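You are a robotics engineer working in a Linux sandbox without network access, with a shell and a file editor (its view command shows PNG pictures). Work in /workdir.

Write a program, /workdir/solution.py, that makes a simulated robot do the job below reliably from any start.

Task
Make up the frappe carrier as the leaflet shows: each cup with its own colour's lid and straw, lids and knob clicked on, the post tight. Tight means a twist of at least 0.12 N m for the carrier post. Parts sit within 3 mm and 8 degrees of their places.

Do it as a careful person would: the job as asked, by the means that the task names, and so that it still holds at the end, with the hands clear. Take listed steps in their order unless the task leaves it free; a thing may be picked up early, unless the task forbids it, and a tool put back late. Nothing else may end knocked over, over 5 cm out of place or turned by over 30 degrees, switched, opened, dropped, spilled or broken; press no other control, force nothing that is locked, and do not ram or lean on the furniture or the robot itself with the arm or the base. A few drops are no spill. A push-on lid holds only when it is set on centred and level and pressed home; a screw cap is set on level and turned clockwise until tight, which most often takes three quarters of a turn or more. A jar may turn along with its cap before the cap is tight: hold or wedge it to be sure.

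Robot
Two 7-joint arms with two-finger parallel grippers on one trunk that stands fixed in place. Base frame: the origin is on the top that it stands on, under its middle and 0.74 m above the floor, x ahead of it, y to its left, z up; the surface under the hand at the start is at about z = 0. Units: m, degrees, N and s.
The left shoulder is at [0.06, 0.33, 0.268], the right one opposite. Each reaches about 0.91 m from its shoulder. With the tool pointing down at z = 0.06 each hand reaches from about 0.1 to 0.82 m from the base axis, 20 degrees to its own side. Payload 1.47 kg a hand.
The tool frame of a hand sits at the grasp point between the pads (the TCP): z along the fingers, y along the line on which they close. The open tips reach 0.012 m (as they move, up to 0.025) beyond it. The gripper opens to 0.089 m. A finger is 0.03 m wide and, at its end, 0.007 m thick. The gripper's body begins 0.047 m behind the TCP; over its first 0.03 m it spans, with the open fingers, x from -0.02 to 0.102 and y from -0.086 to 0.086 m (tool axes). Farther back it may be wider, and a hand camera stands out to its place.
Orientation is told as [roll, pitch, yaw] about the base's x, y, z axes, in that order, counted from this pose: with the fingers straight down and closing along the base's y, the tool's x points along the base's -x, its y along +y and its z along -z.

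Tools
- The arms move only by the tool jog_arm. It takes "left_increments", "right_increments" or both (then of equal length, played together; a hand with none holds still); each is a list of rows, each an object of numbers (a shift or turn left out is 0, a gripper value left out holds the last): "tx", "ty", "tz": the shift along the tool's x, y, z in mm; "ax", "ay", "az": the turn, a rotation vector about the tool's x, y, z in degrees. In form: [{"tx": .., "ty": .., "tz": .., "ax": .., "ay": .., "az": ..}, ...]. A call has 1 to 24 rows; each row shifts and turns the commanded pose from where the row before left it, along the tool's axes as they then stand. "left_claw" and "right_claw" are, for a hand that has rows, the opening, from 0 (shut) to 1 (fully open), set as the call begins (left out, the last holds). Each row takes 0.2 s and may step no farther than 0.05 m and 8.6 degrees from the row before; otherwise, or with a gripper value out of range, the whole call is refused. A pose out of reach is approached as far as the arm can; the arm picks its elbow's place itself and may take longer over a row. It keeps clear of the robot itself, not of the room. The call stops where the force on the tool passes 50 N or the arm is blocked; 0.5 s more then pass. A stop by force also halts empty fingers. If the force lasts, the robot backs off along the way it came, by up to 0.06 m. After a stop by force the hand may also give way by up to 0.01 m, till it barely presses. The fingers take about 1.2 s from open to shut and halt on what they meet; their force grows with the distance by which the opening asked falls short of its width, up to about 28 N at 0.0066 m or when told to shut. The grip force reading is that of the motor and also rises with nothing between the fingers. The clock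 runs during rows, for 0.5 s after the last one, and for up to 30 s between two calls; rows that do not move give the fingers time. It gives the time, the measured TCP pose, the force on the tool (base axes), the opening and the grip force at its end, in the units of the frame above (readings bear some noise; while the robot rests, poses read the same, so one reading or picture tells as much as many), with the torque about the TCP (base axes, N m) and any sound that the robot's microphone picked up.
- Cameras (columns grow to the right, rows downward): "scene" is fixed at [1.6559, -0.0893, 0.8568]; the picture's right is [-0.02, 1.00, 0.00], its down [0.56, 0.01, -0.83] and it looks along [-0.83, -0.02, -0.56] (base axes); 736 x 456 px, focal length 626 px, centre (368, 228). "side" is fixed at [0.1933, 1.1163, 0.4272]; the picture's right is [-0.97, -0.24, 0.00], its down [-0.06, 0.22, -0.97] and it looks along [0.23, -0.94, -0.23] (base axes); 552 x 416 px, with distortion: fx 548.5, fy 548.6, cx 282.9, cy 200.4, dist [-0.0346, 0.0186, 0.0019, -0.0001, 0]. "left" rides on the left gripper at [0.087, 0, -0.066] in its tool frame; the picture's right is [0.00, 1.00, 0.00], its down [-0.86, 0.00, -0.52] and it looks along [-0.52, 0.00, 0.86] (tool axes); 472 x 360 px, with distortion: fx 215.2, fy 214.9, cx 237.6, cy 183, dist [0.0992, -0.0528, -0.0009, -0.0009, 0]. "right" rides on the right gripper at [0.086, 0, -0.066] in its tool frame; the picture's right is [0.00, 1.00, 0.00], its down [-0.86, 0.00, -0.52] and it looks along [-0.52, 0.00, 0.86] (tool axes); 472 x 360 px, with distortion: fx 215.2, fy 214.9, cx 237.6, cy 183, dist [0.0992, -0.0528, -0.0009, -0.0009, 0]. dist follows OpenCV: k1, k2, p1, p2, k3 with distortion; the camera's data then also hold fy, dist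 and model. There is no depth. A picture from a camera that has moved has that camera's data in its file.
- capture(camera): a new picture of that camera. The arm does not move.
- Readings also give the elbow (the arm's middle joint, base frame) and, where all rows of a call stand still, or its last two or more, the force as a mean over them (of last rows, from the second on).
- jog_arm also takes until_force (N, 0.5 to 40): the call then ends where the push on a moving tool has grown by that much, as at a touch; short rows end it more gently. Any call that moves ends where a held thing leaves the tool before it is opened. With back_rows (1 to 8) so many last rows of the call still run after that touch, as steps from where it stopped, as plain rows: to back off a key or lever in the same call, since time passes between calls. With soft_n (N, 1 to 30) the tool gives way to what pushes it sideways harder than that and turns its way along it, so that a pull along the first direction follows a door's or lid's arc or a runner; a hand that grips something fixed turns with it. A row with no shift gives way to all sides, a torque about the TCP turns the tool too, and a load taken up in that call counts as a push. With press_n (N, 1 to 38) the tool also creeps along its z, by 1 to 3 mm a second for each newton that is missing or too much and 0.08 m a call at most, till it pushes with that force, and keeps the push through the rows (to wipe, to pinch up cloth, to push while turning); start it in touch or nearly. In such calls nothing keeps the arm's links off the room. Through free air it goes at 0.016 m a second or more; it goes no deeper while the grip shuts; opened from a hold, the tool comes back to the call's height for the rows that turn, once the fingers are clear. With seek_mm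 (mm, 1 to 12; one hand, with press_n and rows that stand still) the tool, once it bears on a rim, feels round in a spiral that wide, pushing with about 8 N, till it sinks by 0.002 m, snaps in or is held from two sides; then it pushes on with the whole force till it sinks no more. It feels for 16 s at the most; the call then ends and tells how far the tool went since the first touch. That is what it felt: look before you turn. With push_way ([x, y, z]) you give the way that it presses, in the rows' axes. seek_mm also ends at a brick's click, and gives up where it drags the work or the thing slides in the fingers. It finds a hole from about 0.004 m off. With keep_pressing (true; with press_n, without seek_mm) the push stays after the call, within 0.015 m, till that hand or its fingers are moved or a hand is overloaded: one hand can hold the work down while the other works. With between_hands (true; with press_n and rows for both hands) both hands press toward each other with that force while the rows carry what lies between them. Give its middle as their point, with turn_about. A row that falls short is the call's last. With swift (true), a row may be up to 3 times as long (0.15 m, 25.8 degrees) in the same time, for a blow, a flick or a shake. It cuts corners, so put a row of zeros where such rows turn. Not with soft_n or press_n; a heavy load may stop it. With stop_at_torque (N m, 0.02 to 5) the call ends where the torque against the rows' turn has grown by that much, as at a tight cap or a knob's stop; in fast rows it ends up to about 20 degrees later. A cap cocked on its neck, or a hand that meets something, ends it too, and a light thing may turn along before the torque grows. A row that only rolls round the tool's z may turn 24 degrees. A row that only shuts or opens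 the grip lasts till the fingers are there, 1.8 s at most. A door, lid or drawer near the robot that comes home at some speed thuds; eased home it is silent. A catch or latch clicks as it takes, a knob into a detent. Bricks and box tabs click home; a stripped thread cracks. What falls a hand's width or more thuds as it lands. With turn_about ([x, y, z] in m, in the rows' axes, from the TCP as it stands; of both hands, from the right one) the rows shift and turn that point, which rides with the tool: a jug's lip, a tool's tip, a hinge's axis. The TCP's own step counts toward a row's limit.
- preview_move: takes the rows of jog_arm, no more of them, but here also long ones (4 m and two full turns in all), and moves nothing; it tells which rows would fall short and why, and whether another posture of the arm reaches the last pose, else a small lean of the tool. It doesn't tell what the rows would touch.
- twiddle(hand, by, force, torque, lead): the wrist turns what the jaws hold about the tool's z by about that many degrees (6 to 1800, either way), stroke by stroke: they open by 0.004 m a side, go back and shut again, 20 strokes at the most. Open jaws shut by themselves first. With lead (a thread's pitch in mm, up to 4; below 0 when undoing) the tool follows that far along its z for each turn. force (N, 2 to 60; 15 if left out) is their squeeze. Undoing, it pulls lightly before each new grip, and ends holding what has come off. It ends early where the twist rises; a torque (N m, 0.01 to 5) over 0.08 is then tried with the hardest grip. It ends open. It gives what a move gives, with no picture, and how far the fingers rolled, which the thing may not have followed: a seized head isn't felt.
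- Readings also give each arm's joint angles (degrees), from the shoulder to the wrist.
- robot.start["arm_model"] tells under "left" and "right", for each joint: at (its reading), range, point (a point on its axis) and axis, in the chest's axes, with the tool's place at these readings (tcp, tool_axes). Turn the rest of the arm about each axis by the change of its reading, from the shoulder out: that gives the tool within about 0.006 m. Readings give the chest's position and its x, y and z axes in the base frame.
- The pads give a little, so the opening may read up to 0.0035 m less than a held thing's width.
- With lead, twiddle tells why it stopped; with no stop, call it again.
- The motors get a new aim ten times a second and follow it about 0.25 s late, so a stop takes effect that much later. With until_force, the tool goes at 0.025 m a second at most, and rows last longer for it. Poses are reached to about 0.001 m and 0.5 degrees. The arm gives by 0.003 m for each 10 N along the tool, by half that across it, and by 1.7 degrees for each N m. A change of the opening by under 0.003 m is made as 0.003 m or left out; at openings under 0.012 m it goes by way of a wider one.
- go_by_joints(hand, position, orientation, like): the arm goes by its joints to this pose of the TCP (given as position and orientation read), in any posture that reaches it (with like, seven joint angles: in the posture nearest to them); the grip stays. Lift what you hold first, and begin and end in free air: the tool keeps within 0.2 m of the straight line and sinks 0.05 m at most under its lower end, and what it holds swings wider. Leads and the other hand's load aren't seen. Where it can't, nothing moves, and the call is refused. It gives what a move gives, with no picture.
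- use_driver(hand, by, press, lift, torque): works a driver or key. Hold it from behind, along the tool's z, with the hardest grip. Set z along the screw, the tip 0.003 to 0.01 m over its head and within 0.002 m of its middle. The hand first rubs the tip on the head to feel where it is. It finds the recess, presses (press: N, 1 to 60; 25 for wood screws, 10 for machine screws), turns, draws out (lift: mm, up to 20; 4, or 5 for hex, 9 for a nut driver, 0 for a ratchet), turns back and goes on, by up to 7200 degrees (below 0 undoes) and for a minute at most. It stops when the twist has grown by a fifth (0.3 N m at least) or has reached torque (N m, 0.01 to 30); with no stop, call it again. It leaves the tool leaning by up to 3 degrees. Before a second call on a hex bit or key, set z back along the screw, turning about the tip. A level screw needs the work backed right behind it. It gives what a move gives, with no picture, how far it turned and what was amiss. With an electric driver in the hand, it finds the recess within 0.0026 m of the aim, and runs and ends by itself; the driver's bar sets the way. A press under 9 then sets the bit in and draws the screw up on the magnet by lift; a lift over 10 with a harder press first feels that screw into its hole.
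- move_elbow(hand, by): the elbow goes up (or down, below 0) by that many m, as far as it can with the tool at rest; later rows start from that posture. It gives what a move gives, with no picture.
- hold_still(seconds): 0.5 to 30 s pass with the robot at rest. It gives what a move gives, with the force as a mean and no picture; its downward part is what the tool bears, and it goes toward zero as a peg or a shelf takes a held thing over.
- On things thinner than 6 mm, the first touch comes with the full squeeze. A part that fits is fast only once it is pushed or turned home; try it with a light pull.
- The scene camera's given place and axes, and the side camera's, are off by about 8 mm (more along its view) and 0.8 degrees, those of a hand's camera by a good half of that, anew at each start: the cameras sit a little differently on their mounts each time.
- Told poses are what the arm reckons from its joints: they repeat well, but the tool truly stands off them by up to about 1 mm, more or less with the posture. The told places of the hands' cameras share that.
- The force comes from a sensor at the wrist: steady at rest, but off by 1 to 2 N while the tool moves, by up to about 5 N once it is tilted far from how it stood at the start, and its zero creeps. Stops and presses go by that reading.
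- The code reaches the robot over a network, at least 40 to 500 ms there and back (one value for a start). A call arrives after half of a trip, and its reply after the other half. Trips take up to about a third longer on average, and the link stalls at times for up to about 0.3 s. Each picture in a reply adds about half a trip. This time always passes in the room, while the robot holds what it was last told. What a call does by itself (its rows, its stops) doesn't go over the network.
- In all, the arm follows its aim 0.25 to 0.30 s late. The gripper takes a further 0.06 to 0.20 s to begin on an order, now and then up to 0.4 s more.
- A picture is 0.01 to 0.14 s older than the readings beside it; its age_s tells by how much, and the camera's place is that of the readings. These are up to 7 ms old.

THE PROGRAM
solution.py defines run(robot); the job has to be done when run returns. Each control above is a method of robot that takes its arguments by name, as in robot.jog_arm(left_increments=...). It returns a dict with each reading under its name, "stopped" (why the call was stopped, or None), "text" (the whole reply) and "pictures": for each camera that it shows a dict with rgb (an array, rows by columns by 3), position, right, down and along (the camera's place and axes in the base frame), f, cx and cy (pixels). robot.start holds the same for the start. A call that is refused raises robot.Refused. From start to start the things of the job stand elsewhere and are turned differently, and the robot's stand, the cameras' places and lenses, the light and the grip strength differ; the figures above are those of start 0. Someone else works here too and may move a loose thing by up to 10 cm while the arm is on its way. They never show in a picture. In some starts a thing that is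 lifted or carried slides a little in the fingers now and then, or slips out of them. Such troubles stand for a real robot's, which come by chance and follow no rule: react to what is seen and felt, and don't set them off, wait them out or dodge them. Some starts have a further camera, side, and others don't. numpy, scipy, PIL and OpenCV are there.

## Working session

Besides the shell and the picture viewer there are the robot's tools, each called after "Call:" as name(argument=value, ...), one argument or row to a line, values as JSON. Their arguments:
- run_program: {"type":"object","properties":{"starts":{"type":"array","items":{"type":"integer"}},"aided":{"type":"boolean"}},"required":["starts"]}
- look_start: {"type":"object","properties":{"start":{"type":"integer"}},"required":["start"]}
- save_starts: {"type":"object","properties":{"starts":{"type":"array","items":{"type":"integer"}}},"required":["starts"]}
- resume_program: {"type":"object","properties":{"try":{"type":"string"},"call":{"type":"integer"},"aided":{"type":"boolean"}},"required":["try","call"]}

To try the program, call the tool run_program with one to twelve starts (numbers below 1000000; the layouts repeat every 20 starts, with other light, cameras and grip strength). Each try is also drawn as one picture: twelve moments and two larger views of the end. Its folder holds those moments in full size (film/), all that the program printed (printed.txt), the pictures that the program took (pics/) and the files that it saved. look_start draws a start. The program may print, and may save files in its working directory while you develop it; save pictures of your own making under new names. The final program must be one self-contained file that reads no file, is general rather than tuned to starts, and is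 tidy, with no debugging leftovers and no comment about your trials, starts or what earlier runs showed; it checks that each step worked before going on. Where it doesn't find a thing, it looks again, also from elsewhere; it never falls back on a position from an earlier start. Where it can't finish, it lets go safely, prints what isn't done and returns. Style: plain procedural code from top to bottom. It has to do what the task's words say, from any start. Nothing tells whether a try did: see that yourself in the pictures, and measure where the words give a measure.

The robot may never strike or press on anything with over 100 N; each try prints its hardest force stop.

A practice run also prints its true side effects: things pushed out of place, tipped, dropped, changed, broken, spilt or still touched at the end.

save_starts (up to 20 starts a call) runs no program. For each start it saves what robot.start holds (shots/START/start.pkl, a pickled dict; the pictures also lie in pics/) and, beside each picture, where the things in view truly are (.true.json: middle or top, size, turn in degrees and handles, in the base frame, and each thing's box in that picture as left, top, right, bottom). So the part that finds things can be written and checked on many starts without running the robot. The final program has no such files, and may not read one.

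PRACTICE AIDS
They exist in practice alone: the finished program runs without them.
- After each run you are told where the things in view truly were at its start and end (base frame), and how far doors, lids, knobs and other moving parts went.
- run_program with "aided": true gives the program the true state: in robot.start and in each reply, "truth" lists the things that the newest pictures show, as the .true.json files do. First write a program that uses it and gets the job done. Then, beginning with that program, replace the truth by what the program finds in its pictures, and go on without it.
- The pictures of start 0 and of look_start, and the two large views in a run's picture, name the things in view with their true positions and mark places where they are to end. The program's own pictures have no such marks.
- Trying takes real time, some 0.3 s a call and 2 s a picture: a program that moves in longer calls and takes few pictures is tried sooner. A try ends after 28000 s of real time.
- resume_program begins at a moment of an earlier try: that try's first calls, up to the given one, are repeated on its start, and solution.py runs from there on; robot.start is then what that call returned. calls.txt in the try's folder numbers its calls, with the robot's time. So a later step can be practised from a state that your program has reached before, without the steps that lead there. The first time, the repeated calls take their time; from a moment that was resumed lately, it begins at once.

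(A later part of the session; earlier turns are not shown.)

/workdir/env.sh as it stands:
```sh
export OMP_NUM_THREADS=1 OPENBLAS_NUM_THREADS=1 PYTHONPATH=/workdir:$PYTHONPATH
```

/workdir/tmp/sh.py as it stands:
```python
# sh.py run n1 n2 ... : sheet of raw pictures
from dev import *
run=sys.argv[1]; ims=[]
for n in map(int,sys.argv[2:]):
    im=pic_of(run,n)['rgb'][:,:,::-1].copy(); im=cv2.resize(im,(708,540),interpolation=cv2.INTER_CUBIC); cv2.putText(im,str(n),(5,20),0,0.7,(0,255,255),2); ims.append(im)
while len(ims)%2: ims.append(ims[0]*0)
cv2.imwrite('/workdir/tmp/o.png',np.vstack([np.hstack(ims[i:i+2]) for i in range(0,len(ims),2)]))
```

```bash
cd /workdir; . ./env.sh; grep -n capture runs/018_start108/calls.txt | head -18; python3 tmp/sh.py 018_start108 11 12 13 14
```

```text
5:5 11.7 s capture
7:7 18.9 s capture
10:10 31.8 s capture
13:13 43.0 s capture
16:16 52.9 s capture
18:18 57.6 s capture
21:21 66.7 s capture
23:23 72.9 s capture
25:25 79.7 s capture
28:28 88.7 s capture
31:31 95.6 s capture
35:35 135.8 s capture
40:40 144.7 s capture
45:45 156.6 s capture
49:49 164.5 s capture
64:64 217.8 s capture
66:66 223.8 s capture
68:68 228.3 s capture
```

View /workdir/tmp/o.png

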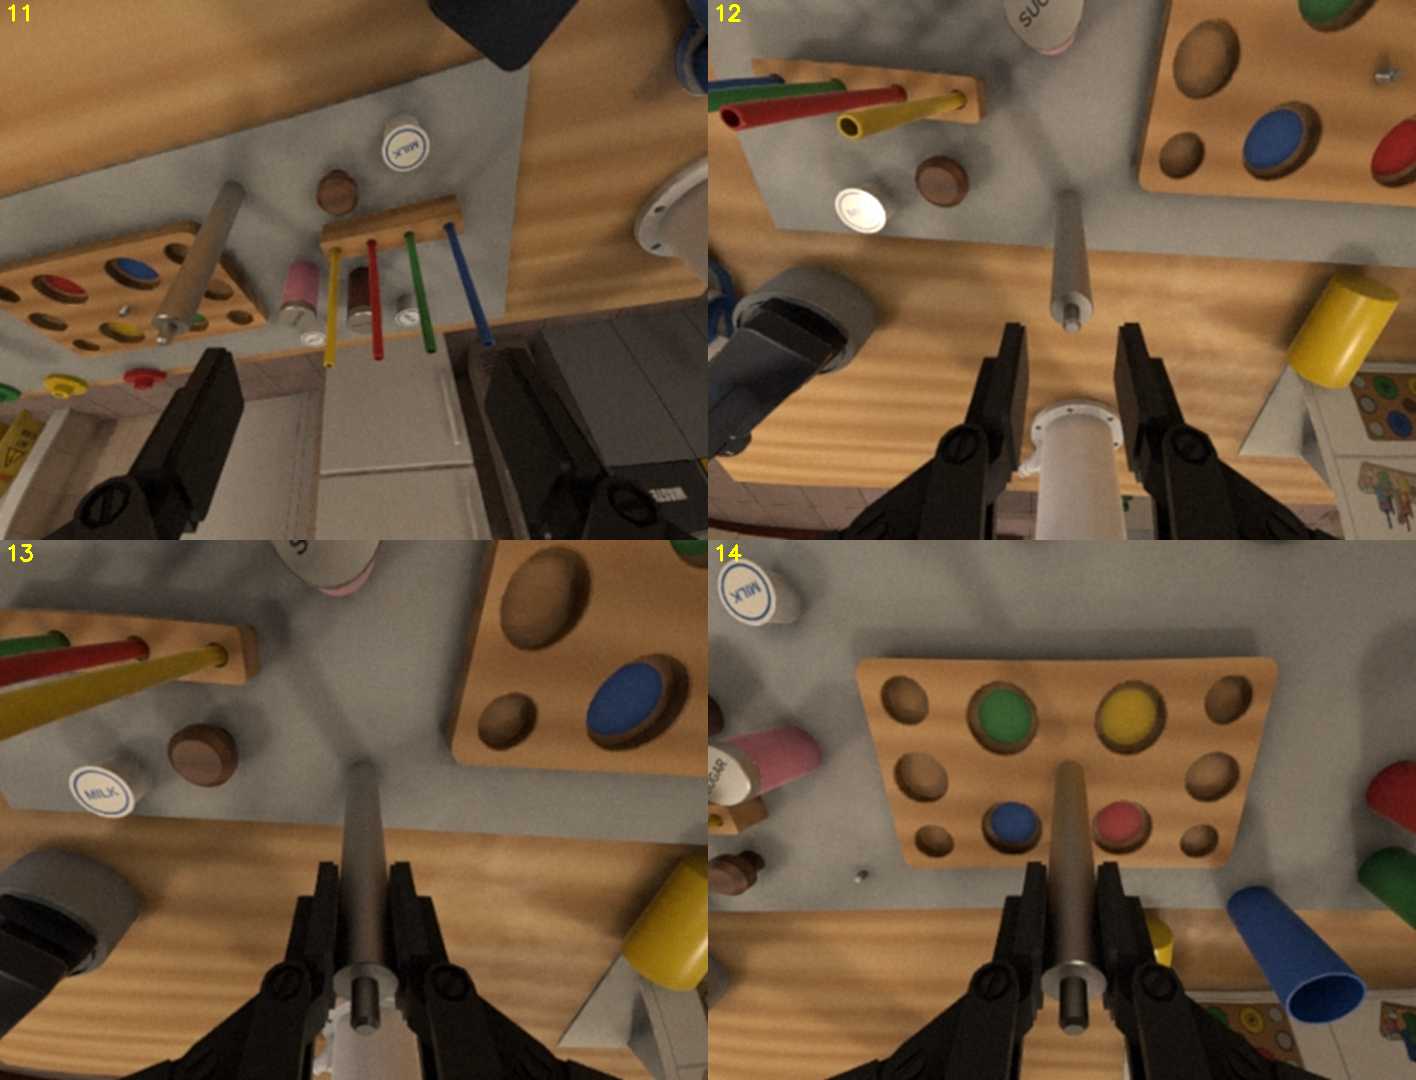

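```bash
cd /workdir; cat > solution.py <<'E'
import sys
sys.path.insert(0,'/workdir')
def show(r):
    print(' | '.join(l for l in r['text'].split('\n') if not l.startswith(('left_','chest'))))
    print([ (t['name'],t.get('centre'),t.get('tilt')) for t in r.get('truth',[]) if 'post' in str(t.get('name'))])
def run(robot):
    show(robot.start)
    r=robot.capture(camera='right'); show(r)
    r=robot.capture(camera='scene'); show(r)
    for by in (1000,120):
        show(robot.twiddle(hand='right',by=by,lead=1.25,torque=0.17))
        r=robot.capture(camera='right'); show(r)
E
```

```text
(no output)
```

Call:
resume_program(
  try="018_start108",
  call=53,
  aided=true,
)

```text
start 108: the program ran to its end; ended at 199 s after 6 calls; force stops 0; side effects: none; picture: runs/019_start108/film.png
truly, at the start (base frame, m): red frappe cup middle [0.65, -0.34, 0.058], turned 154.0 degrees; red drinking straw middle [0.235, 0.054, 0.085], turned 135.0 degrees; blue frappe cup middle [0.501, -0.364, 0.058], turned 94.0 degrees; blue drinking straw middle [0.185, 0.105, 0.085], turned 135.0 degrees; yellow frappe cup middle [0.38, -0.34, 0.026], turned 141.0 degrees; yellow drinking straw middle [0.261, 0.029, 0.085], turned 135.0 degrees; green frappe cup middle [0.61, -0.411, 0.058], turned 135.0 degrees; green drinking straw middle [0.21, 0.08, 0.085], turned 135.0 degrees; milk portion pot middle [0.577, -0.006, 0.022], turned -63.0 degrees; milk portion pot middle [0.146, 0.029, 0.022], turned -32.0 degrees; milk portion pot middle [0.42, 0.078, 0.022], turned 153.0 degrees; milk portion pot middle [0.317, 0.161, 0.022], turned 74.0 degrees; coffee tin middle [0.308, 0.088, 0.042], turned 135.0 degrees; sugar tin middle [0.333, 0.023,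 0.042], turned 0.0 degrees; carrier post middle [0.265, -0.074, 0.089], turned 135.0 degrees; carrying knob middle [0.209, 0.004, 0.025], turned -40.0 degrees
truly, at the end (base frame, m): red frappe cup middle [0.65, -0.34, 0.058], turned 154.0 degrees; red drinking straw middle [0.235, 0.054, 0.085], turned 135.0 degrees; blue frappe cup middle [0.501, -0.364, 0.058], turned 94.0 degrees; blue drinking straw middle [0.185, 0.105, 0.085], turned 135.0 degrees; yellow frappe cup middle [0.38, -0.34, 0.026], turned 141.0 degrees; yellow drinking straw middle [0.261, 0.029, 0.085], turned 135.0 degrees; green frappe cup middle [0.61, -0.411, 0.058], turned 135.0 degrees; green drinking straw middle [0.21, 0.08, 0.085], turned 135.0 degrees; milk portion pot middle [0.576, -0.005, 0.022], turned -64.0 degrees; milk portion pot middle [0.146, 0.029, 0.022], turned -32.0 degrees; milk portion pot middle [0.42, 0.078, 0.022], turned 153.0 degrees; milk portion pot middle [0.317, 0.161, 0.022], turned 74.0 degrees; coffee tin middle [0.308, 0.088, 0.042], turned 135.0 degrees; sugar tin middle [0.333, 0.023, 0.042], turned 0.0 degrees; carrier post middle [0.537, -0.061, 0.033], turned 106.0 degrees; carrying knob middle [0.209, 0.004, 0.025], turned -40.0 degrees
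clock: 173.3 | right_position: [0.4684, -0.1413, 0.1782] | right_orientation: [-0.1, 3.9, -135.3] | right_contact_force: [0.1, 0.3, -0.4] | right_ft_torque: [-0.02, 0.05, 0.01] | right_finger_gap: 0.02 | right_gripper_force: 27.7 | right_joint angles: [14.6, -2.9, 9.5, 129.8, 2.5, 49.4, -22.2] | right_elbow: [0.0939, -0.3118, 0.5629] | right joints allow a turn about the tool's z of: [190.0, -150.0]
[('carrier post', [0.471, -0.138, 0.122], 4)]
taken
[('carrier post', [0.471, -0.138, 0.122], 4)]
taken
[('carrier post', [0.471, -0.138, 0.122], 4)]
clock: 195.3 | right_position: [0.4682, -0.1422, 0.1751] | right_orientation: [0.3, 3.9, -125.6] | right_contact_force: [0.5, 0.3, 0.0] | right_mean force: [0.36, 0.3, -0.13] | right_ft_torque: [-0.04, 0.07, 0.0] | right_finger_gap: 0.0 | right_gripper_force: 22.9 | right_joint angles: [14.5, -2.6, 9.4, 130.0, 2.9, 49.1, -32.3] | right_elbow: [0.095, -0.312, 0.5629] | fingers rolled: 170.0 | strokes: 2 | stopped: the grip shut on nothing
[('carrier post', [0.537, -0.061, 0.033], 103)]
taken
[('carrier post', [0.537, -0.061, 0.033], 103)]
clock: 198.5 | right_position: [0.4682, -0.1422, 0.1751] | right_orientation: [0.3, 3.9, -125.6] | right_contact_force: [0.3, 0.2, -0.1] | right_mean force: [0.34, 0.28, -0.14] | right_ft_torque: [-0.03, 0.03, 0.0] | right_finger_gap: 0.0 | right_gripper_force: 22.5 | right_joint angles: [14.5, -2.6, 9.4, 130.0, 2.9, 49.1, -32.3] | right_elbow: [0.095, -0.312, 0.5629] | fingers rolled: 0.0 | strokes: 0 | stopped: the jaws are shut, and hold nothing
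[('carrier post', [0.537, -0.061, 0.033], 103)]
taken
[('carrier post', [0.537, -0.061, 0.033], 103)]
```

```bash
cd /workdir; cat tmp/e6.py; cat dev.py; cat L K
```

```text
def entry(M,robot):
    import os, numpy as np
    s=int(os.getcwd().split('start')[-1])
    c={0:('red','green'),3:('yellow','blue'),9:('blue','red'),11:('green','yellow')}[s]
    order=[c[0]+' cup',c[0]+' lid',c[1]+' cup',c[1]+' lid']
    M.next_part=lambda: next((M.things[n] for n in order if not M.things[n]['placed'] and M.things[n]['tries']<2 or M.things[n] is M.state.get('due') and not M.things[n]['placed'] and M.state['reply']['clock']<800 and M.things[n]['tries']<3),None) if M.state['reply']['clock']<800 else None
    tk=M.take
    def take(t):
        stop=tk(t)
        if t['kind']=='lid' and t.get('flips',0)<2 and M.tilt(t['a'])<20 and not t.get('was_over'):
            t['flips']=t.get('flips',0)+1
            for spot in M.free_spots(t,M.obstacles()):
                tw=np.arctan2(*(M.shoulder()[:2]-spot)[::-1])
                for d in (0,60,-60,120,-120,180):
                    a=M.leaning(62,tw+np.radians(d))
                    if M.carry(t,np.r_[spot,0.05],a,0.01):
                        M.let_go(t); M.log('TESTDROP'); M.seek(t)
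                        if M.tilt(t['a'])>90: t['was_over']=True; M.log('UPSIDE DOWN')
                        raise RuntimeError('test drop')
        return stop
    M.take=take
    br=M.bring
    def bring(t):
        try: br(t)
        except TypeError: pass
    M.bring=bring
    M.run(robot)
import sys,glob,pickle,time,types,json
sys.path.insert(0,'/workdir')
import numpy as np, cv2
from tools import sheet,truth,start
np.set_printoptions(precision=4,suppress=True,linewidth=200)
def build():
    return ''.join(open(f).read() for f in sorted(glob.glob('/workdir/src/[a-z]_*.py')))
def load():
    src=build(); open('/workdir/tmp/built.py','w').write(src)
    M=types.ModuleType('main'); exec(compile(src,'/workdir/tmp/built.py','exec'),M.__dict__); return M
def tool_of(M,pic):
    C=np.stack([pic['right'],pic['down'],pic['along']],1)
    s,c=np.sin(np.radians(31)),np.cos(np.radians(31))
    Ct=np.array([[0,1,0],[-c,0,-s],[-s,0,c]]).T
    R=C@Ct.T
    return np.array(pic['position'])-R@[0.086,0,-0.066],R
def survey_views(M,run):
    return [M.make_view(h,r['pictures'][h],tool_of(M,r['pictures'][h]) if h!='scene' else None,0.0887) for h,r in pickle.load(open(f'/workdir/runs/{run}/log.pkl','rb')) if h!='left']
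def draw(M,view,ths,sc=2,cov=None):
    o=cv2.resize(np.clip(view['image'][:,:,::-1]*1.2,0,255).astype(np.uint8),None,fx=sc,fy=sc,interpolation=cv2.INTER_CUBIC)
    for t in ths:
        if t['p'] is None or t['kind']=='rack': continue
        X,T,w,paints=M.outline(t['kind'],t['p'][None],t['a'][None],M.camera(view)[0],120 if t['kind'] in M.SHAPES else 300)
        uv=M.project(view,X); hid=M.sample(M.cover(view,t),uv,9)[0]<X[0,:,2]
        for (x,y),k,h in zip(uv[0,:-len(paints)],w[0],hid):
            if k>0 and abs(x)<2000 and abs(y)<2000: cv2.circle(o,(int(round((x+0.5)*sc-0.5)),int(round((y+0.5)*sc-0.5))),1 if sc>2 else 0,(0,255,0) if h else (255,0,255),-1)
    if cov is not None:
        m=cv2.resize((M.cover(view,cov)>5).astype(np.uint8),None,fx=sc,fy=sc); o[cv2.morphologyEx(m,cv2.MORPH_GRADIENT,np.ones((2,2)))>0]=(0,255,255)
    return o
def true_for(M,t,T):
    key={'cup':t['colour']+' frappe cup','straw':t['colour']+' drinking straw','pot':'milk portion pot','tin':t['name'],'knob':'carrying knob','post':'carrier post'}.get(t['kind'])
    c=[x for x in T if x['name']==key]
    if not c or t['p'] is None: return None
    return min(c,key=lambda x:np.linalg.norm(x['centre']-M.middle(t)))
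def pic_of(run,n,hand='right'):
    from PIL import Image
    import os
    f=sorted([x for x in glob.glob(f'/workdir/runs/{run}/pics/*.png') if not os.path.basename(x).startswith('000')],key=lambda x:int(os.path.basename(x).split('_')[0]))[n-1]
    d=json.load(open(f[:-3]+'json')); d['rgb']=np.array(Image.open(f).convert('RGB')); return d
def snaps(run): return pickle.load(open(f'/workdir/runs/{run}/snaps.pkl','rb'))
def restore(M,run,s):
    import copy
    th,mount,white,fx=copy.deepcopy(s['pre']); M.things.clear(); M.things.update(th); M.state.update(mount=mount,white=white,fixtures=fx,hand=s['hand'])
    upgrade(M)
    v=M.make_view(s['hand'],pic_of(run,s.get('k',s['number']),s['hand']),s['tool'],s['gap']); v['number']=s['number']
    for t in M.parts():
        if t.get('held'): v['load']=M.slices(t)
    return v
def all_views(M,run,upto=99):
    import os
    n=len([x for x in glob.glob(f'/workdir/runs/{run}/pics/*.png') if not os.path.basename(x).startswith('000')]); out=[]
    for k in range(2,min(n,upto)+1):
        p=pic_of(run,k)
        if p['rgb'].shape[1]!=472: continue
        v=M.make_view('right',p,tool_of(M,p),0.0887); v['number']=k; out.append(v)
    return out
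def load_state(M,run,which=0):
    f=sorted(glob.glob(f'/workdir/runs/{run}/state_*.pkl'),key=lambda x:int(x.split('_')[-1][:-4]))[which]
    th,st=pickle.load(open(f,'rb')); M.things.clear(); M.things.update(th); M.state.update(st); upgrade(M)
def upgrade(M):
    for t in M.things.values():
        for k,v in dict(held=None,placed=False,score=0,moved=0,studied=0,faint=False,tries=0).items(): t.setdefault(k,v)
        if t['kind']=='post': t['colour']='steel'
        if t['kind']=='pot': t.setdefault('well',M.POT_WELLS[int(t['name'][-1])-1])
#!/bin/bash
# L run from to : compact log
awk -v a=${2:-0} -v b=${3:-99999} '$1+0>=a && $1+0<=b' /workdir/runs/$1/log.txt | grep -v "= adopt\|= find" | sed -e 's/(right hand)//; s/; the commanded.*//; s/the force on the tool //; s/changed by as much as was asked/touch/; s/stopped in //; s/right_claw/claw/; s/jog_arm/j/; s/until_force/uf/; s/true tilt/tt/; s/, /,/g; s/  */ /g; s/ q \[[^]]*\]//' | cut -c1-${W:-190}
#!/bin/bash
# K run from to : only results
W=400 ./L $1 $2 $3 | grep -v "look_at\|> j\|> move\|> go_by\| = measure_carrier\|= recover\|= line_up\|= put_in\|= seek\|= give_up\|^[0-9 .]*\(study\|take\|recover\|line_up\|put_in\|lower\|feel_for_seat\|seek\|give_up\) \?[a-z 0-9]*$\|= take None\|= lower\|= set_down" | sed -e 's/ cpu .*//; s/^ *\([0-9]*\) [0-9.]* /\1 /; s/milk //g; s/\(0\.[0-9][0-9][0-9]\)[0-9]/\1/g; s/measure_/m_/; s/ \]/]/g; s/\[ /[/g' | cut -c1-${W:-170}
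```

```bash
cd /workdir; cat src/b_see.py
```

```text
# ---------------------------------------------------------------- pictures

def make_view(hand, picture, tool, gap):
    """An undistorted picture with its field of edge directions and the pose that it was taken from."""
    lens = np.array([[picture['f'], 0, picture['cx']], [0, picture.get('fy', picture['f']), picture['cy']], [0, 0, 1]])
    rows, columns = picture['rgb'].shape[:2]
    u, v = cv2.initUndistortRectifyMap(lens, np.array(picture.get('dist', np.zeros(5)), float), None, lens,
                                       (columns, rows), cv2.CV_32FC1)
    image = cv2.remap(picture['rgb'].astype(np.float32), u, v, cv2.INTER_CUBIC, borderMode=cv2.BORDER_REPLICATE)
    image = cv2.GaussianBlur(image, (0, 0), 0.7)
    du, dv = cv2.Sobel(image, -1, 1, 0) / 8, cv2.Sobel(image, -1, 0, 1) / 8
    uu, vv, uv = (du * du).sum(2), (dv * dv).sum(2), (du * dv).sum(2)
    edges = cv2.GaussianBlur(np.stack([uu - vv, 2 * uv], 2) / (uu + vv + 40)[..., None], (0, 0), 0.7)
    return dict(hand=hand, image=image, edges=edges, tool=tool, gap=gap, load=[], lens=lens,
                valid=(u > 2) & (v > 2) & (u < columns - 3) & (v < rows - 3), eye=np.array(picture['position'], float),
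                axes=np.stack([picture['right'], picture['down'], picture['along']], 1))


def camera(view):
    """The camera's place and axes, corrected for how it sits on its mount."""
    mount = state['mount'][view['hand']]
    return view['eye'] + view['axes'] @ mount[:3], view['axes'] @ turned(mount[3:])


def project(view, points, tangents=None):
    """Pixels of points; with tangents, also the unit normals of the curves there."""
    eye, axes = (part.astype(np.float32) for part in camera(view))
    local = (np.asarray(points, np.float32) - eye) @ axes
    flat = local[..., :2] / np.maximum(local[..., 2:], 0.005)
    pixels = flat * np.diag(view['lens'])[:2].astype(np.float32) + view['lens'][:2, 2].astype(np.float32)
    if tangents is None:
        return pixels
    along = tangents @ axes
    along = along[..., :2] - flat * along[..., 2:]
    return pixels, unit(np.stack([along[..., 1], -along[..., 0]], -1))


def sample(image, pixels, outside=0):
    return cv2.remap(image, np.ascontiguousarray(pixels, np.float32), None, cv2.INTER_LINEAR, borderValue=outside)


def cover(view, thing):
    """For each pixel, the height below which this thing is hidden by the others or by the fingers."""
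    pieces = [piece for other in parts() if other is not thing and not other['held'] for piece in slices(other)]
    pieces += [slab_corners(name) for name in ('carrier', 'rack') if things[name]['p'] is not None and name != thing['kind']]
    pieces.sort(key=lambda piece: piece[:, 2].mean())
    heights = np.full(view['valid'].shape, -0.1, np.float32)
    for piece in pieces:
        fill(heights, project(view, piece), piece[:, 2].mean() - 0.002)
    for piece in view['load'] if not thing['held'] else []:
        fill(heights, project(view, piece), 9)
    for other in parts():  # A part can't be told from what looks like it, whichever is in front.
        same_colour = thing['kind'] == 'straw' and thing['held'] and other['colour'] == thing['colour']
        both_pale = thing['kind'] in ('pot', 'post') and other['kind'] in ('pot', 'post', 'tin') and not thing['held']
        if other is not thing and not other['held'] and (same_colour or both_pale):
            fill(heights, project(view, slices(other).reshape(-1, 3)), 9)
    for low, high in finger_boxes(view['gap']) if view['tool'] else []:
        corners = np.stack(np.meshgrid(*zip(low, high)), -1).reshape(-1, 3)
        if thing['held']:  # The pads' faces lie behind it.
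            corners[:, 1] += np.sign(corners[:, 1]) * (0.002 + 0.15 * view['gap'] * (corners[:, 0] < 0))
        fill(heights, project(view, view['tool'][0] + corners @ view['tool'][1].T), 9)
    heights[~view['valid']] = 9
    return cv2.dilate(heights, np.ones((5, 5), np.uint8))


# ---------------------------------------------------------------- models of what the camera sees

@functools.lru_cache(None)
def solid_model(kind, count):
    """About count points on the rings and sides of a part, then a few on its faces for their paint.

    Columns: radius, height, angle, side (for points of a silhouette line), weight, and the normals of two faces.
    """
    shape, rows, paints = SHAPES[kind], [], []
    steps = np.diff(shape, axis=0)
    normals = unit(np.column_stack([steps[:, 1], -steps[:, 0]]))
    lengths = np.minimum(steps[:, 1], 14 * shape[:, 0].max())
    spacing = (2 * np.pi * shape[:, 0].sum() + 2 * lengths.sum()) / count
    for k in range(1, len(shape) - 1):
        n = max(2, round(2 * np.pi * shape[k, 0] / spacing))
        rows += [[*shape[k], (i + 0.5) * 2 * np.pi / n, 0, PROFILES[kind][k][2], *normals[k - 1], *normals[k]] for i in range(n)]
    for k in np.flatnonzero(steps[:, 1] > 0.003):
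        n = max(1, round(lengths[k] / spacing))
        rows += [[*(shape[k] + steps[k] * (i + 0.5) / n), 0, side, 1, *normals[k], *normals[k]]
                 for i in range(n) for side in (1, -1)]
    for k, row in enumerate(PROFILES[kind]):
        wall = k < len(steps) and steps[k, 1]
        spots = [(0.35, 0.3), (0.5, -0.3), (0.65, 0), (0.8, 0)] if wall else [(0.45, 0.8), (0.45, 2.9), (0.45, 5)]
        for share, angle in (spots if row[3] else []):
            rows.append([*(shape[k] + steps[k] * share), angle, 0, 1, *normals[k], *normals[k]])
            paints.append(row[3])
    return np.array(rows, np.float32), np.array(paints)


@functools.lru_cache(None)
def flat_model(kind, count):
    """Points and tangents on the edges of a flat thing in its own frame, then points for its paints."""
    if kind == 'leaflet':
        lines = [[(-0.2, s), (0.2, s)] for s in (0.0, 0.095, 0.182, 0.267, 0.297)]
        lines += [[(u, 0.095 if abs(u) == 0.1 else 0), (u, 0.267)] for u in (-0.21, -0.1, 0, 0.1, 0.21)]
        lines = [on_leaflet(*np.transpose(line)) for line in lines]
        spots = [(on_leaflet(u, 0.045), 'grey') for u in (-0.18, -0.025, 0.02, 0.18)]
        spots += [(on_leaflet(u, s), 'grey') for u, s in ((-0.18, 0.15), (-0.08, 0.24), (0.02, 0.22), (0.08, 0.22), (0.17, 0.28))]
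        spots += [(on_leaflet(u, s), 'ink')
                  for u, s in ((-0.15, 0.215), (-0.05, 0.12), (-0.108, 0.04), (0.07, 0.045), (0.13, 0.045))]
        spots += [((u, -0.015, 0), 'wood') for u in (-0.18, -0.06, 0.06, 0.18)]
    else:
        x, y, z = SLABS[kind]
        lines = [[(x - 0.015, y, z), (0.015 - x, y, z)], [(-x, y - 0.015, z), (-x, 0.015 - y, z)]]
        lines = [np.array(line) * [sign, sign, 1] for line in lines for sign in (1, -1)]
        spots = [((sign * u, sign * v, z), paint) for sign in (1, -1) for beyond, paint in ((-0.012, 'grey'), (0.012, 'wood'))
                 for share in (-0.75, -0.4, 0, 0.4, 0.75) for u, v in ((x + beyond, share * y), (share * x, y + beyond))]
    wells = WELLS if kind == 'carrier' else []
    if kind == 'carrier':
        spots = [((u, v, z), 'wood') for u in (-0.083, 0, 0.083) for v in (-0.07, 0.07)]
        spots += [((u + d, v, WELL_FLOOR + 0.002), colour) for colour, (u, v) in CUP_WELLS.items() for d in (-0.006, 0.006)]
    spacing = (sum(np.linalg.norm(b - a) for a, b in lines) + sum(2 * np.pi * radius for _, radius in wells)) / count
    rows = []
    for a, b in lines:
        n = max(1, round(np.linalg.norm(b - a) / spacing))
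        rows += [[*(a + (b - a) * (i + 0.5) / n), *unit(b - a)] for i in range(n)]
    for (u, v), radius in wells:
        n = max(2, round(2 * np.pi * radius / spacing))
        rows += [[*([u, v, z] + radius * spoke), *np.cross(spoke, UP)] for spoke in level(np.arange(n) * 2 * np.pi / n)]
    rows += [[*spot, 1, 0, 0] for spot, _ in spots]
    return np.array(rows, np.float32), np.array([paint for _, paint in spots])


def outline(kind, p, a, eye, count):
    """Model points, tangents and weights (0 where unseen) for many poses, and the paints of the last points."""
    p, a = p.astype(np.float32), a.astype(np.float32)
    if kind not in SHAPES:
        rows, paints = flat_model(kind, count)
        axes = np.stack([a, np.cross(UP, a), np.broadcast_to(UP, a.shape)], 1).astype(np.float32)
        return p[:, None] + rows[:, :3] @ axes, rows[:, 3:] @ axes, np.ones((len(p), len(rows)), np.float32), paints
    rows, paints = solid_model(kind, count)
    r, z, angle, side, plain, r1, z1, r2, z2 = rows.T
    sight = eye.astype(np.float32) - p
    high = np.sum(sight * a, 1, keepdims=True)
    toward = sight - high * a
    far = np.linalg.norm(toward, axis=1, keepdims=True) + 1e-6
    axes = np.stack([toward / far, np.cross(a, toward / far), a], 1)
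    graze = (r - z1 * (high - z) / np.maximum(r1, 1e-6)) / far
    cos = np.where(side != 0, np.clip(graze, -1, 1), np.cos(angle))
    sin = np.where(side != 0, side * np.sqrt(1 - cos * cos), np.sin(angle))
    facing, next_facing = (nr * (far * cos - r) + nz * (high - z) for nr, nz in ((r1, z1), (r2, z2)))
    first, second = facing > 0, next_facing > 0
    weight = np.where(side != 0, np.abs(graze) < 1, np.where(first & second, plain, first | second))
    weight[:, -len(paints):] *= np.clip(2.5 * facing[:, -len(paints):] / np.hypot(far, high) - 0.25, 0, 1)
    for radius, height in SHAPES[kind][1:-1].astype(np.float32):
        share = (height - z) / (high - z + 1e-7)
        beside = (r * cos * (1 - share) + share * far) ** 2 + (r * sin * (1 - share)) ** 2
        weight = weight * ~((share > 1e-4) & (share < 1) & (beside < (radius - 2e-4) ** 2))
    points = np.stack([r * cos, r * sin, z + 0 * cos], 2)
    tangents = np.where(side[:, None] != 0, np.stack([-z1 * cos, -z1 * sin, r1 + 0 * cos], 2), np.stack([-sin, cos, 0 * cos], 2))
    return p[:, None] + points @ axes, tangents @ axes, weight.astype(np.float32), paints


def has_paint(view, pixels, name, shade=1):
    """From 0 to 1, how well the colours at these pixels agree with a paint; shade is how much darker they may be."""
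    if name == 'steel':  # It mirrors the mat or the table.
        return np.maximum(has_paint(view, pixels, 'grey', shade), has_paint(view, pixels, 'wood', shade / 2))
    colours = (sample(view['image'], pixels) + 8) / (state['white'][view['hand']] + 8)
    values = cv2.cvtColor(colours.astype(np.float32), cv2.COLOR_RGB2HSV)
    values[..., 0] = (values[..., 0] + 60) % 360 - 60
    low, high = np.transpose(PAINTS[name])
    return np.clip(1 + np.minimum(values - low * (1, 1, shade), high - values) / (5, 0.08, 0.15 * shade), 0, 1).prod(-1)


def rate(thing, p, a, views, covers, count):
    """How well poses of a thing agree with the pictures (up to 1), and how many pictures' worth of it is in sight."""
    edge, sight, paint = np.zeros(len(p)), np.zeros(len(p)), {}
    for view, hidden in zip(views, covers):
        pixels, margin = (project(view, p + a * size(thing)[1] / 2), 100) if thing['kind'] in SHAPES else (project(view, p), 2000)
        near = np.flatnonzero(np.all((pixels > -margin) & (pixels < np.add(hidden.shape[::-1], margin)), 1))
        for chunk in np.array_split(near, len(near) * count // 100000 + 1) if len(near) else []:
            points, tangents, weight, paints = outline(thing['kind'], p[chunk], a[chunk], camera(view)[0], count)
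            pixels, normals = project(view, points, tangents)
            shown = weight * (sample(hidden, pixels, 9) < points[..., 2])
            n = points.shape[1] - len(paints)
            field, u, v = sample(view['edges'], pixels[:, :n]), normals[:, :n, 0], normals[:, :n, 1]
            share = shown[:, :n] / (weight[:, :n].sum(1, keepdims=True) + 1e-6)
            edge[chunk] += np.sum(share * (field[..., 0] * (u * u - v * v) + field[..., 1] * 2 * u * v), 1)
            sight[chunk] += share.sum(1)
            shade = 0.45 if np.linalg.norm(p[chunk] - view['eye'], axis=1).mean() < 0.21 else 1
            for name in set(paints):
                columns = n + np.flatnonzero(paints == name)
                colour = thing['colour'] if name == 'own' else name
                unsure = colour not in COLOURS and (thing['held'] or thing['placed'])  # It mirrors what is round it.
                agrees = 1 if unsure else has_paint(view, pixels[:, columns], colour, shade)
                if name == 'white':  # A label is that bright only while it faces up.
                    agrees = np.maximum(agrees, a[chunk, 2:] < 0.7)
                totals = paint.setdefault(name, np.zeros((2, len(p))))
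                totals[:, chunk] += np.sum(shown[:, columns] * agrees, 1), shown[:, columns].sum(1)
    doubt = sum(np.log(0.05 + 0.95 * good / (every + 1e-6)) * every / (every + 0.5) for good, every in paint.values())
    judged = sum(every / (every + 0.5) for _, every in paint.values())
    return np.exp((doubt - 0.02) / (judged + 0.03)) * (0.25 + 0.75 * edge / (sight + 0.02)), sight


def match(thing, views):
    """How well the thing's present pose agrees with the pictures, and how much of it they show."""
    score, sight = rate(thing, thing['p'][None], thing['a'][None], views, [cover(view, thing) for view in views], 100)
    return score[0], sight[0]


def coloured_spots(thing, views, covers, spots, floor, heights):
    """The spots over which the part's colour shows at one of these heights above the floor."""
    rows = np.resize(spots, (len(spots) // 1000 + 1, 1000, 2))
    points = np.concatenate([np.dstack([rows, height_at(floor, rows) + height]) for height in heights])
    good, every = 0, 0
    for view, hidden in zip(views, covers):
        pixels = project(view, points)
        shown = sample(hidden, pixels, 9) < points[..., 2]
        good, every = good + shown * has_paint(view, pixels, thing['colour']), every + shown
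    share = (good / (every + 0.5)).reshape(len(heights), -1).max(0)[:len(spots)]
    return spots[share >= 0.4 * share.max()]


def search(thing, views, spots, tipped=False, axes=None):
    """The best pose of a resting thing, evolved from first guesses with its middle over these spots."""
    covers, solid, floors = [cover(view, thing) for view in views], thing['kind'] in SHAPES, (relief(thing, 3), relief(thing))

    def any_axes(n):
        if not solid:
            return level(random.uniform(0, 2 * np.pi, n))
        lean = np.radians(random.choice([0, 20, 20, 40, 55, 70, 85, 85, 85, 90, 90, 105, 140, 180], n) * tipped)[:, None]
        return np.cos(lean) * UP + np.sin(lean) * level(random.uniform(0, 2 * np.pi, n))

    if solid:
        heights = (0.005, 0.022, 0.047, 0.07) if tipped else (size(thing)[1] * 0.6,)
        spots = coloured_spots(thing, views, covers, spots, floors[1], heights)
        spots = np.tile(spots, (np.clip(8000 // len(spots), 1, 200) if tipped else 1, 1))
    free = [1, 1, 0] if not solid else [tipped] * 3
    xy, axes = spots, any_axes(len(spots)) if axes is None else np.broadcast_to(axes, (len(spots), 3))
    stages = [(150, 1.0), (60, 0.8), (30, 0.6), (12, 0.4), (6, 0.25), (3, 0.15)] if any(free) else [(30, 0.6), (6, 0.3)]
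    for stage, (keep, spread) in enumerate(stages + [(1, 0)]):
        low, p = (np.concatenate([rest(thing, xy[i:i + 5000], axes[i:i + 5000], floor) for i in range(0, len(xy), 5000)])
                  for floor in floors)
        propped = p[:, 2] > low[:, 2] + 0.001
        p[:, 2] = np.where(random.random(len(p)) < 0.5, low[:, 2], p[:, 2]) if not stage else np.clip(z, low[:, 2], p[:, 2])
        scores, sight = rate(thing, p, axes, views, covers, (70 if stage else 30) * (1 if solid else 2))
        if tipped and stage:
            scores *= np.where(would_tip(thing, xy, axes, floors[1]), np.where(propped, 0.95, 0.8), 1)
        if thing['kind'] in ('post', 'straw'):  # It can't stand on its head.
            scores *= axes[:, 2] > -0.8
        order = np.argsort(-scores * sight / (sight + 0.3))[:5000]
        if keep == 1:
            return scores[order[0]] * min(1, sight[order[0]] / 0.4), p[order[0]], axes[order[0]]
        niches = np.round(np.column_stack([xy[order] / 0.01, axes[order] * 2]) / spread)
        best = order[np.sort(np.unique(niches, axis=0, return_index=True)[1])[:keep]]
        brood = max(12, 400 // keep)
        noise = random.normal(size=(len(best) * brood, 6)) * spread * random.uniform(0.2, 1.5, (len(best) * brood, 1))
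        noise[::brood] = 0
        xy = np.repeat(xy[best], brood, 0) + noise[:, :2] * (0.005 if solid else 0.012)
        z = np.repeat(p[best, 2], brood) + noise[:, 2] * 0.008
        axes = unit(np.repeat(axes[best], brood, 0) + noise[:, 3:] * free * (0.2 if solid else 0.08))
        if tipped and spread > 0.5:
            axes[1::3] = any_axes(len(axes[1::3]))


def edge_offsets(thing, view, hidden, reach):
    """How far the picture's edges lie from the outline (pixels), their weights, and how a shift of each point changes that."""
    (eye, axes), count = camera(view), 200 if thing['kind'] in SHAPES else 400
    points, tangents, weight, paints = outline(thing['kind'], thing['p'][None], thing['a'][None], eye, count)
    points, tangents, weight = (values[0, :-len(paints)] for values in (points, tangents, weight))
    pixels, normals = project(view, points, tangents)
    steps = np.arange(-reach - 1, reach + 1.01, 0.5)
    strip = sample(view['image'], pixels[:, None] + steps[:, None] * normals[:, None])
    change, steps = strip[:, 2:] - strip[:, :-2], steps[2:-2]
    # The carrier's top is brighter and redder than its wells, its sides and the mat.
    strength = np.maximum(0, change @ [0.9, 0.3, -0.2]) if thing['kind'] == 'carrier' else np.linalg.norm(change, axis=2)
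    before, here, after = strength[:, :-2], strength[:, 1:-1], strength[:, 2:]
    peaks = here * (here >= before) * (here >= after)
    best = np.arange(len(points)), np.argmax(np.sqrt(peaks) * np.exp(-0.8 * (steps / reach) ** 2), 1)
    offsets = steps[best[1]] + 0.25 * (before - after)[best] / np.minimum((before - 2 * here + after)[best], -1e-6)
    weight = weight * (sample(hidden, pixels[None], 9)[0] < points[:, 2]) * np.clip((peaks[best] - 3) / 9, 0, 1)
    local = (points - eye) @ axes
    depth = np.maximum(local[:, 2:], 0.005)
    slope = np.column_stack([normals, -np.sum(normals * local[:, :2] / depth, 1)]) * view['lens'][0, 0] / depth
    return points, offsets * (weight > 0), weight, slope @ axes.T


def fit(thing, views, play, reaches=(3, 2, 1.5, 1.5), axes=np.eye(3), pivot=None, mount=False):
    """Pulls the thing's outline onto the edges in the pictures; with mount, the camera's seat is fitted too.

    play is how far the thing may be off: along the axes, then round them (radians) about the pivot.
    A part may also look a little thicker or thinner than it is.
    """
    pivot = thing['p'] if pivot is None else pivot
    stiffness = 1 / np.r_[play, 3e-4 if thing['kind'] in SHAPES else 1e-6, [0.008] * 3 + [0.01] * 3 if mount else []] ** 2
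    moved = np.r_[np.zeros(7), state['mount'][views[0]['hand']] if mount else []]
    for reach in reaches:
        rows, offsets, weights = [], [], []
        for view in views:
            points, offset, weight, slope = edge_offsets(thing, view, cover(view, thing), reach)
            eye, seat = camera(view)
            outward = unit(np.cross(np.cross(thing['a'], points - thing['p']), thing['a']))
            columns = [slope @ axes, np.cross(points - pivot, slope) @ axes, np.sum(slope * outward, 1, keepdims=True)]
            rows.append(np.hstack(columns + ([-slope @ seat, -np.cross(points - eye, slope) @ seat] if mount else [])))
            offsets.append(offset)
            weights.append(weight)
        rows, offsets, weights = np.vstack(rows), np.concatenate(offsets), np.concatenate(weights)
        step, moved[6] = np.zeros(len(moved)), 0
        for width in (reach, reach / 2, reach / 3, reach / 3):
            weighted = rows.T * 0.5 * weights / (1 + ((offsets - rows @ step) / width) ** 2)
            step = np.linalg.solve(weighted @ rows + np.diag(stiffness), weighted @ offsets - stiffness * moved)
        moved += step
        turn = turned(axes @ step[3:6])
        thing['p'], thing['a'] = pivot + axes @ step[:3] + turn @ (thing['p'] - pivot), turn @ thing['a']
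        pivot = pivot + axes @ step[:3]
        if mount:
            state['mount'][views[0]['hand']] = moved[7:].copy()


def spots_round(centre, radius, step):
    grid = np.mgrid[-radius:radius:step, -radius:radius:step].reshape(2, -1).T
    return centre[:2] + grid[np.linalg.norm(grid, axis=1) <= radius]


def list_things():
    things.clear()
    names = [(kind, kind, 'grey') for kind in ('carrier', 'mat', 'leaflet', 'rack')]
    names += [(f'{colour} {kind}', kind, colour) for kind in ('cup', 'lid', 'straw') for colour in COLOURS]
    names += [('sugar tin', 'tin', 'pink'), ('coffee tin', 'tin', 'brown'), ('knob', 'knob', 'brown'), ('post', 'post', 'steel')]
    names += [(f'milk pot {n}', 'pot', 'grey') for n in range(1, 5)]
    for name, kind, colour in names:
        things[name] = dict(name=name, kind=kind, colour=colour, p=None, a=UP, held=None, placed=False,
                            score=0, moved=0, studied=0, faint=False, tries=0)


def balance(views):
    """Takes the bare mat in these pictures of one camera as its neutral colour."""
    mat = things['mat']
    points = mat['p'] + random.uniform([-1, -1, 1], [1, 1, 1], (1, 800, 3)) * SLABS['mat'] @ frame(mat).T
    colours = [sample(view['image'], project(view, points))[sample(cover(view, mat), project(view, points), 9) < 0]
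               for view in views]
    state['white'][views[0]['hand']] = np.median(np.concatenate(colours), 0)


def find(thing, views, spots, sure=0.75):
    """The score and the best pose of a part over these spots; standing is tried first, and preferred."""
    best = search(thing, views, spots)
    for where in (spots_round(best[1], 0.016, 0.004), spots[::2]):
        if best[0] < sure:
            other = search(thing, views, where, True)
            best = other if other[0] > best[0] + 0.03 and tilt(other[2]) > 6 else best
    return best
```

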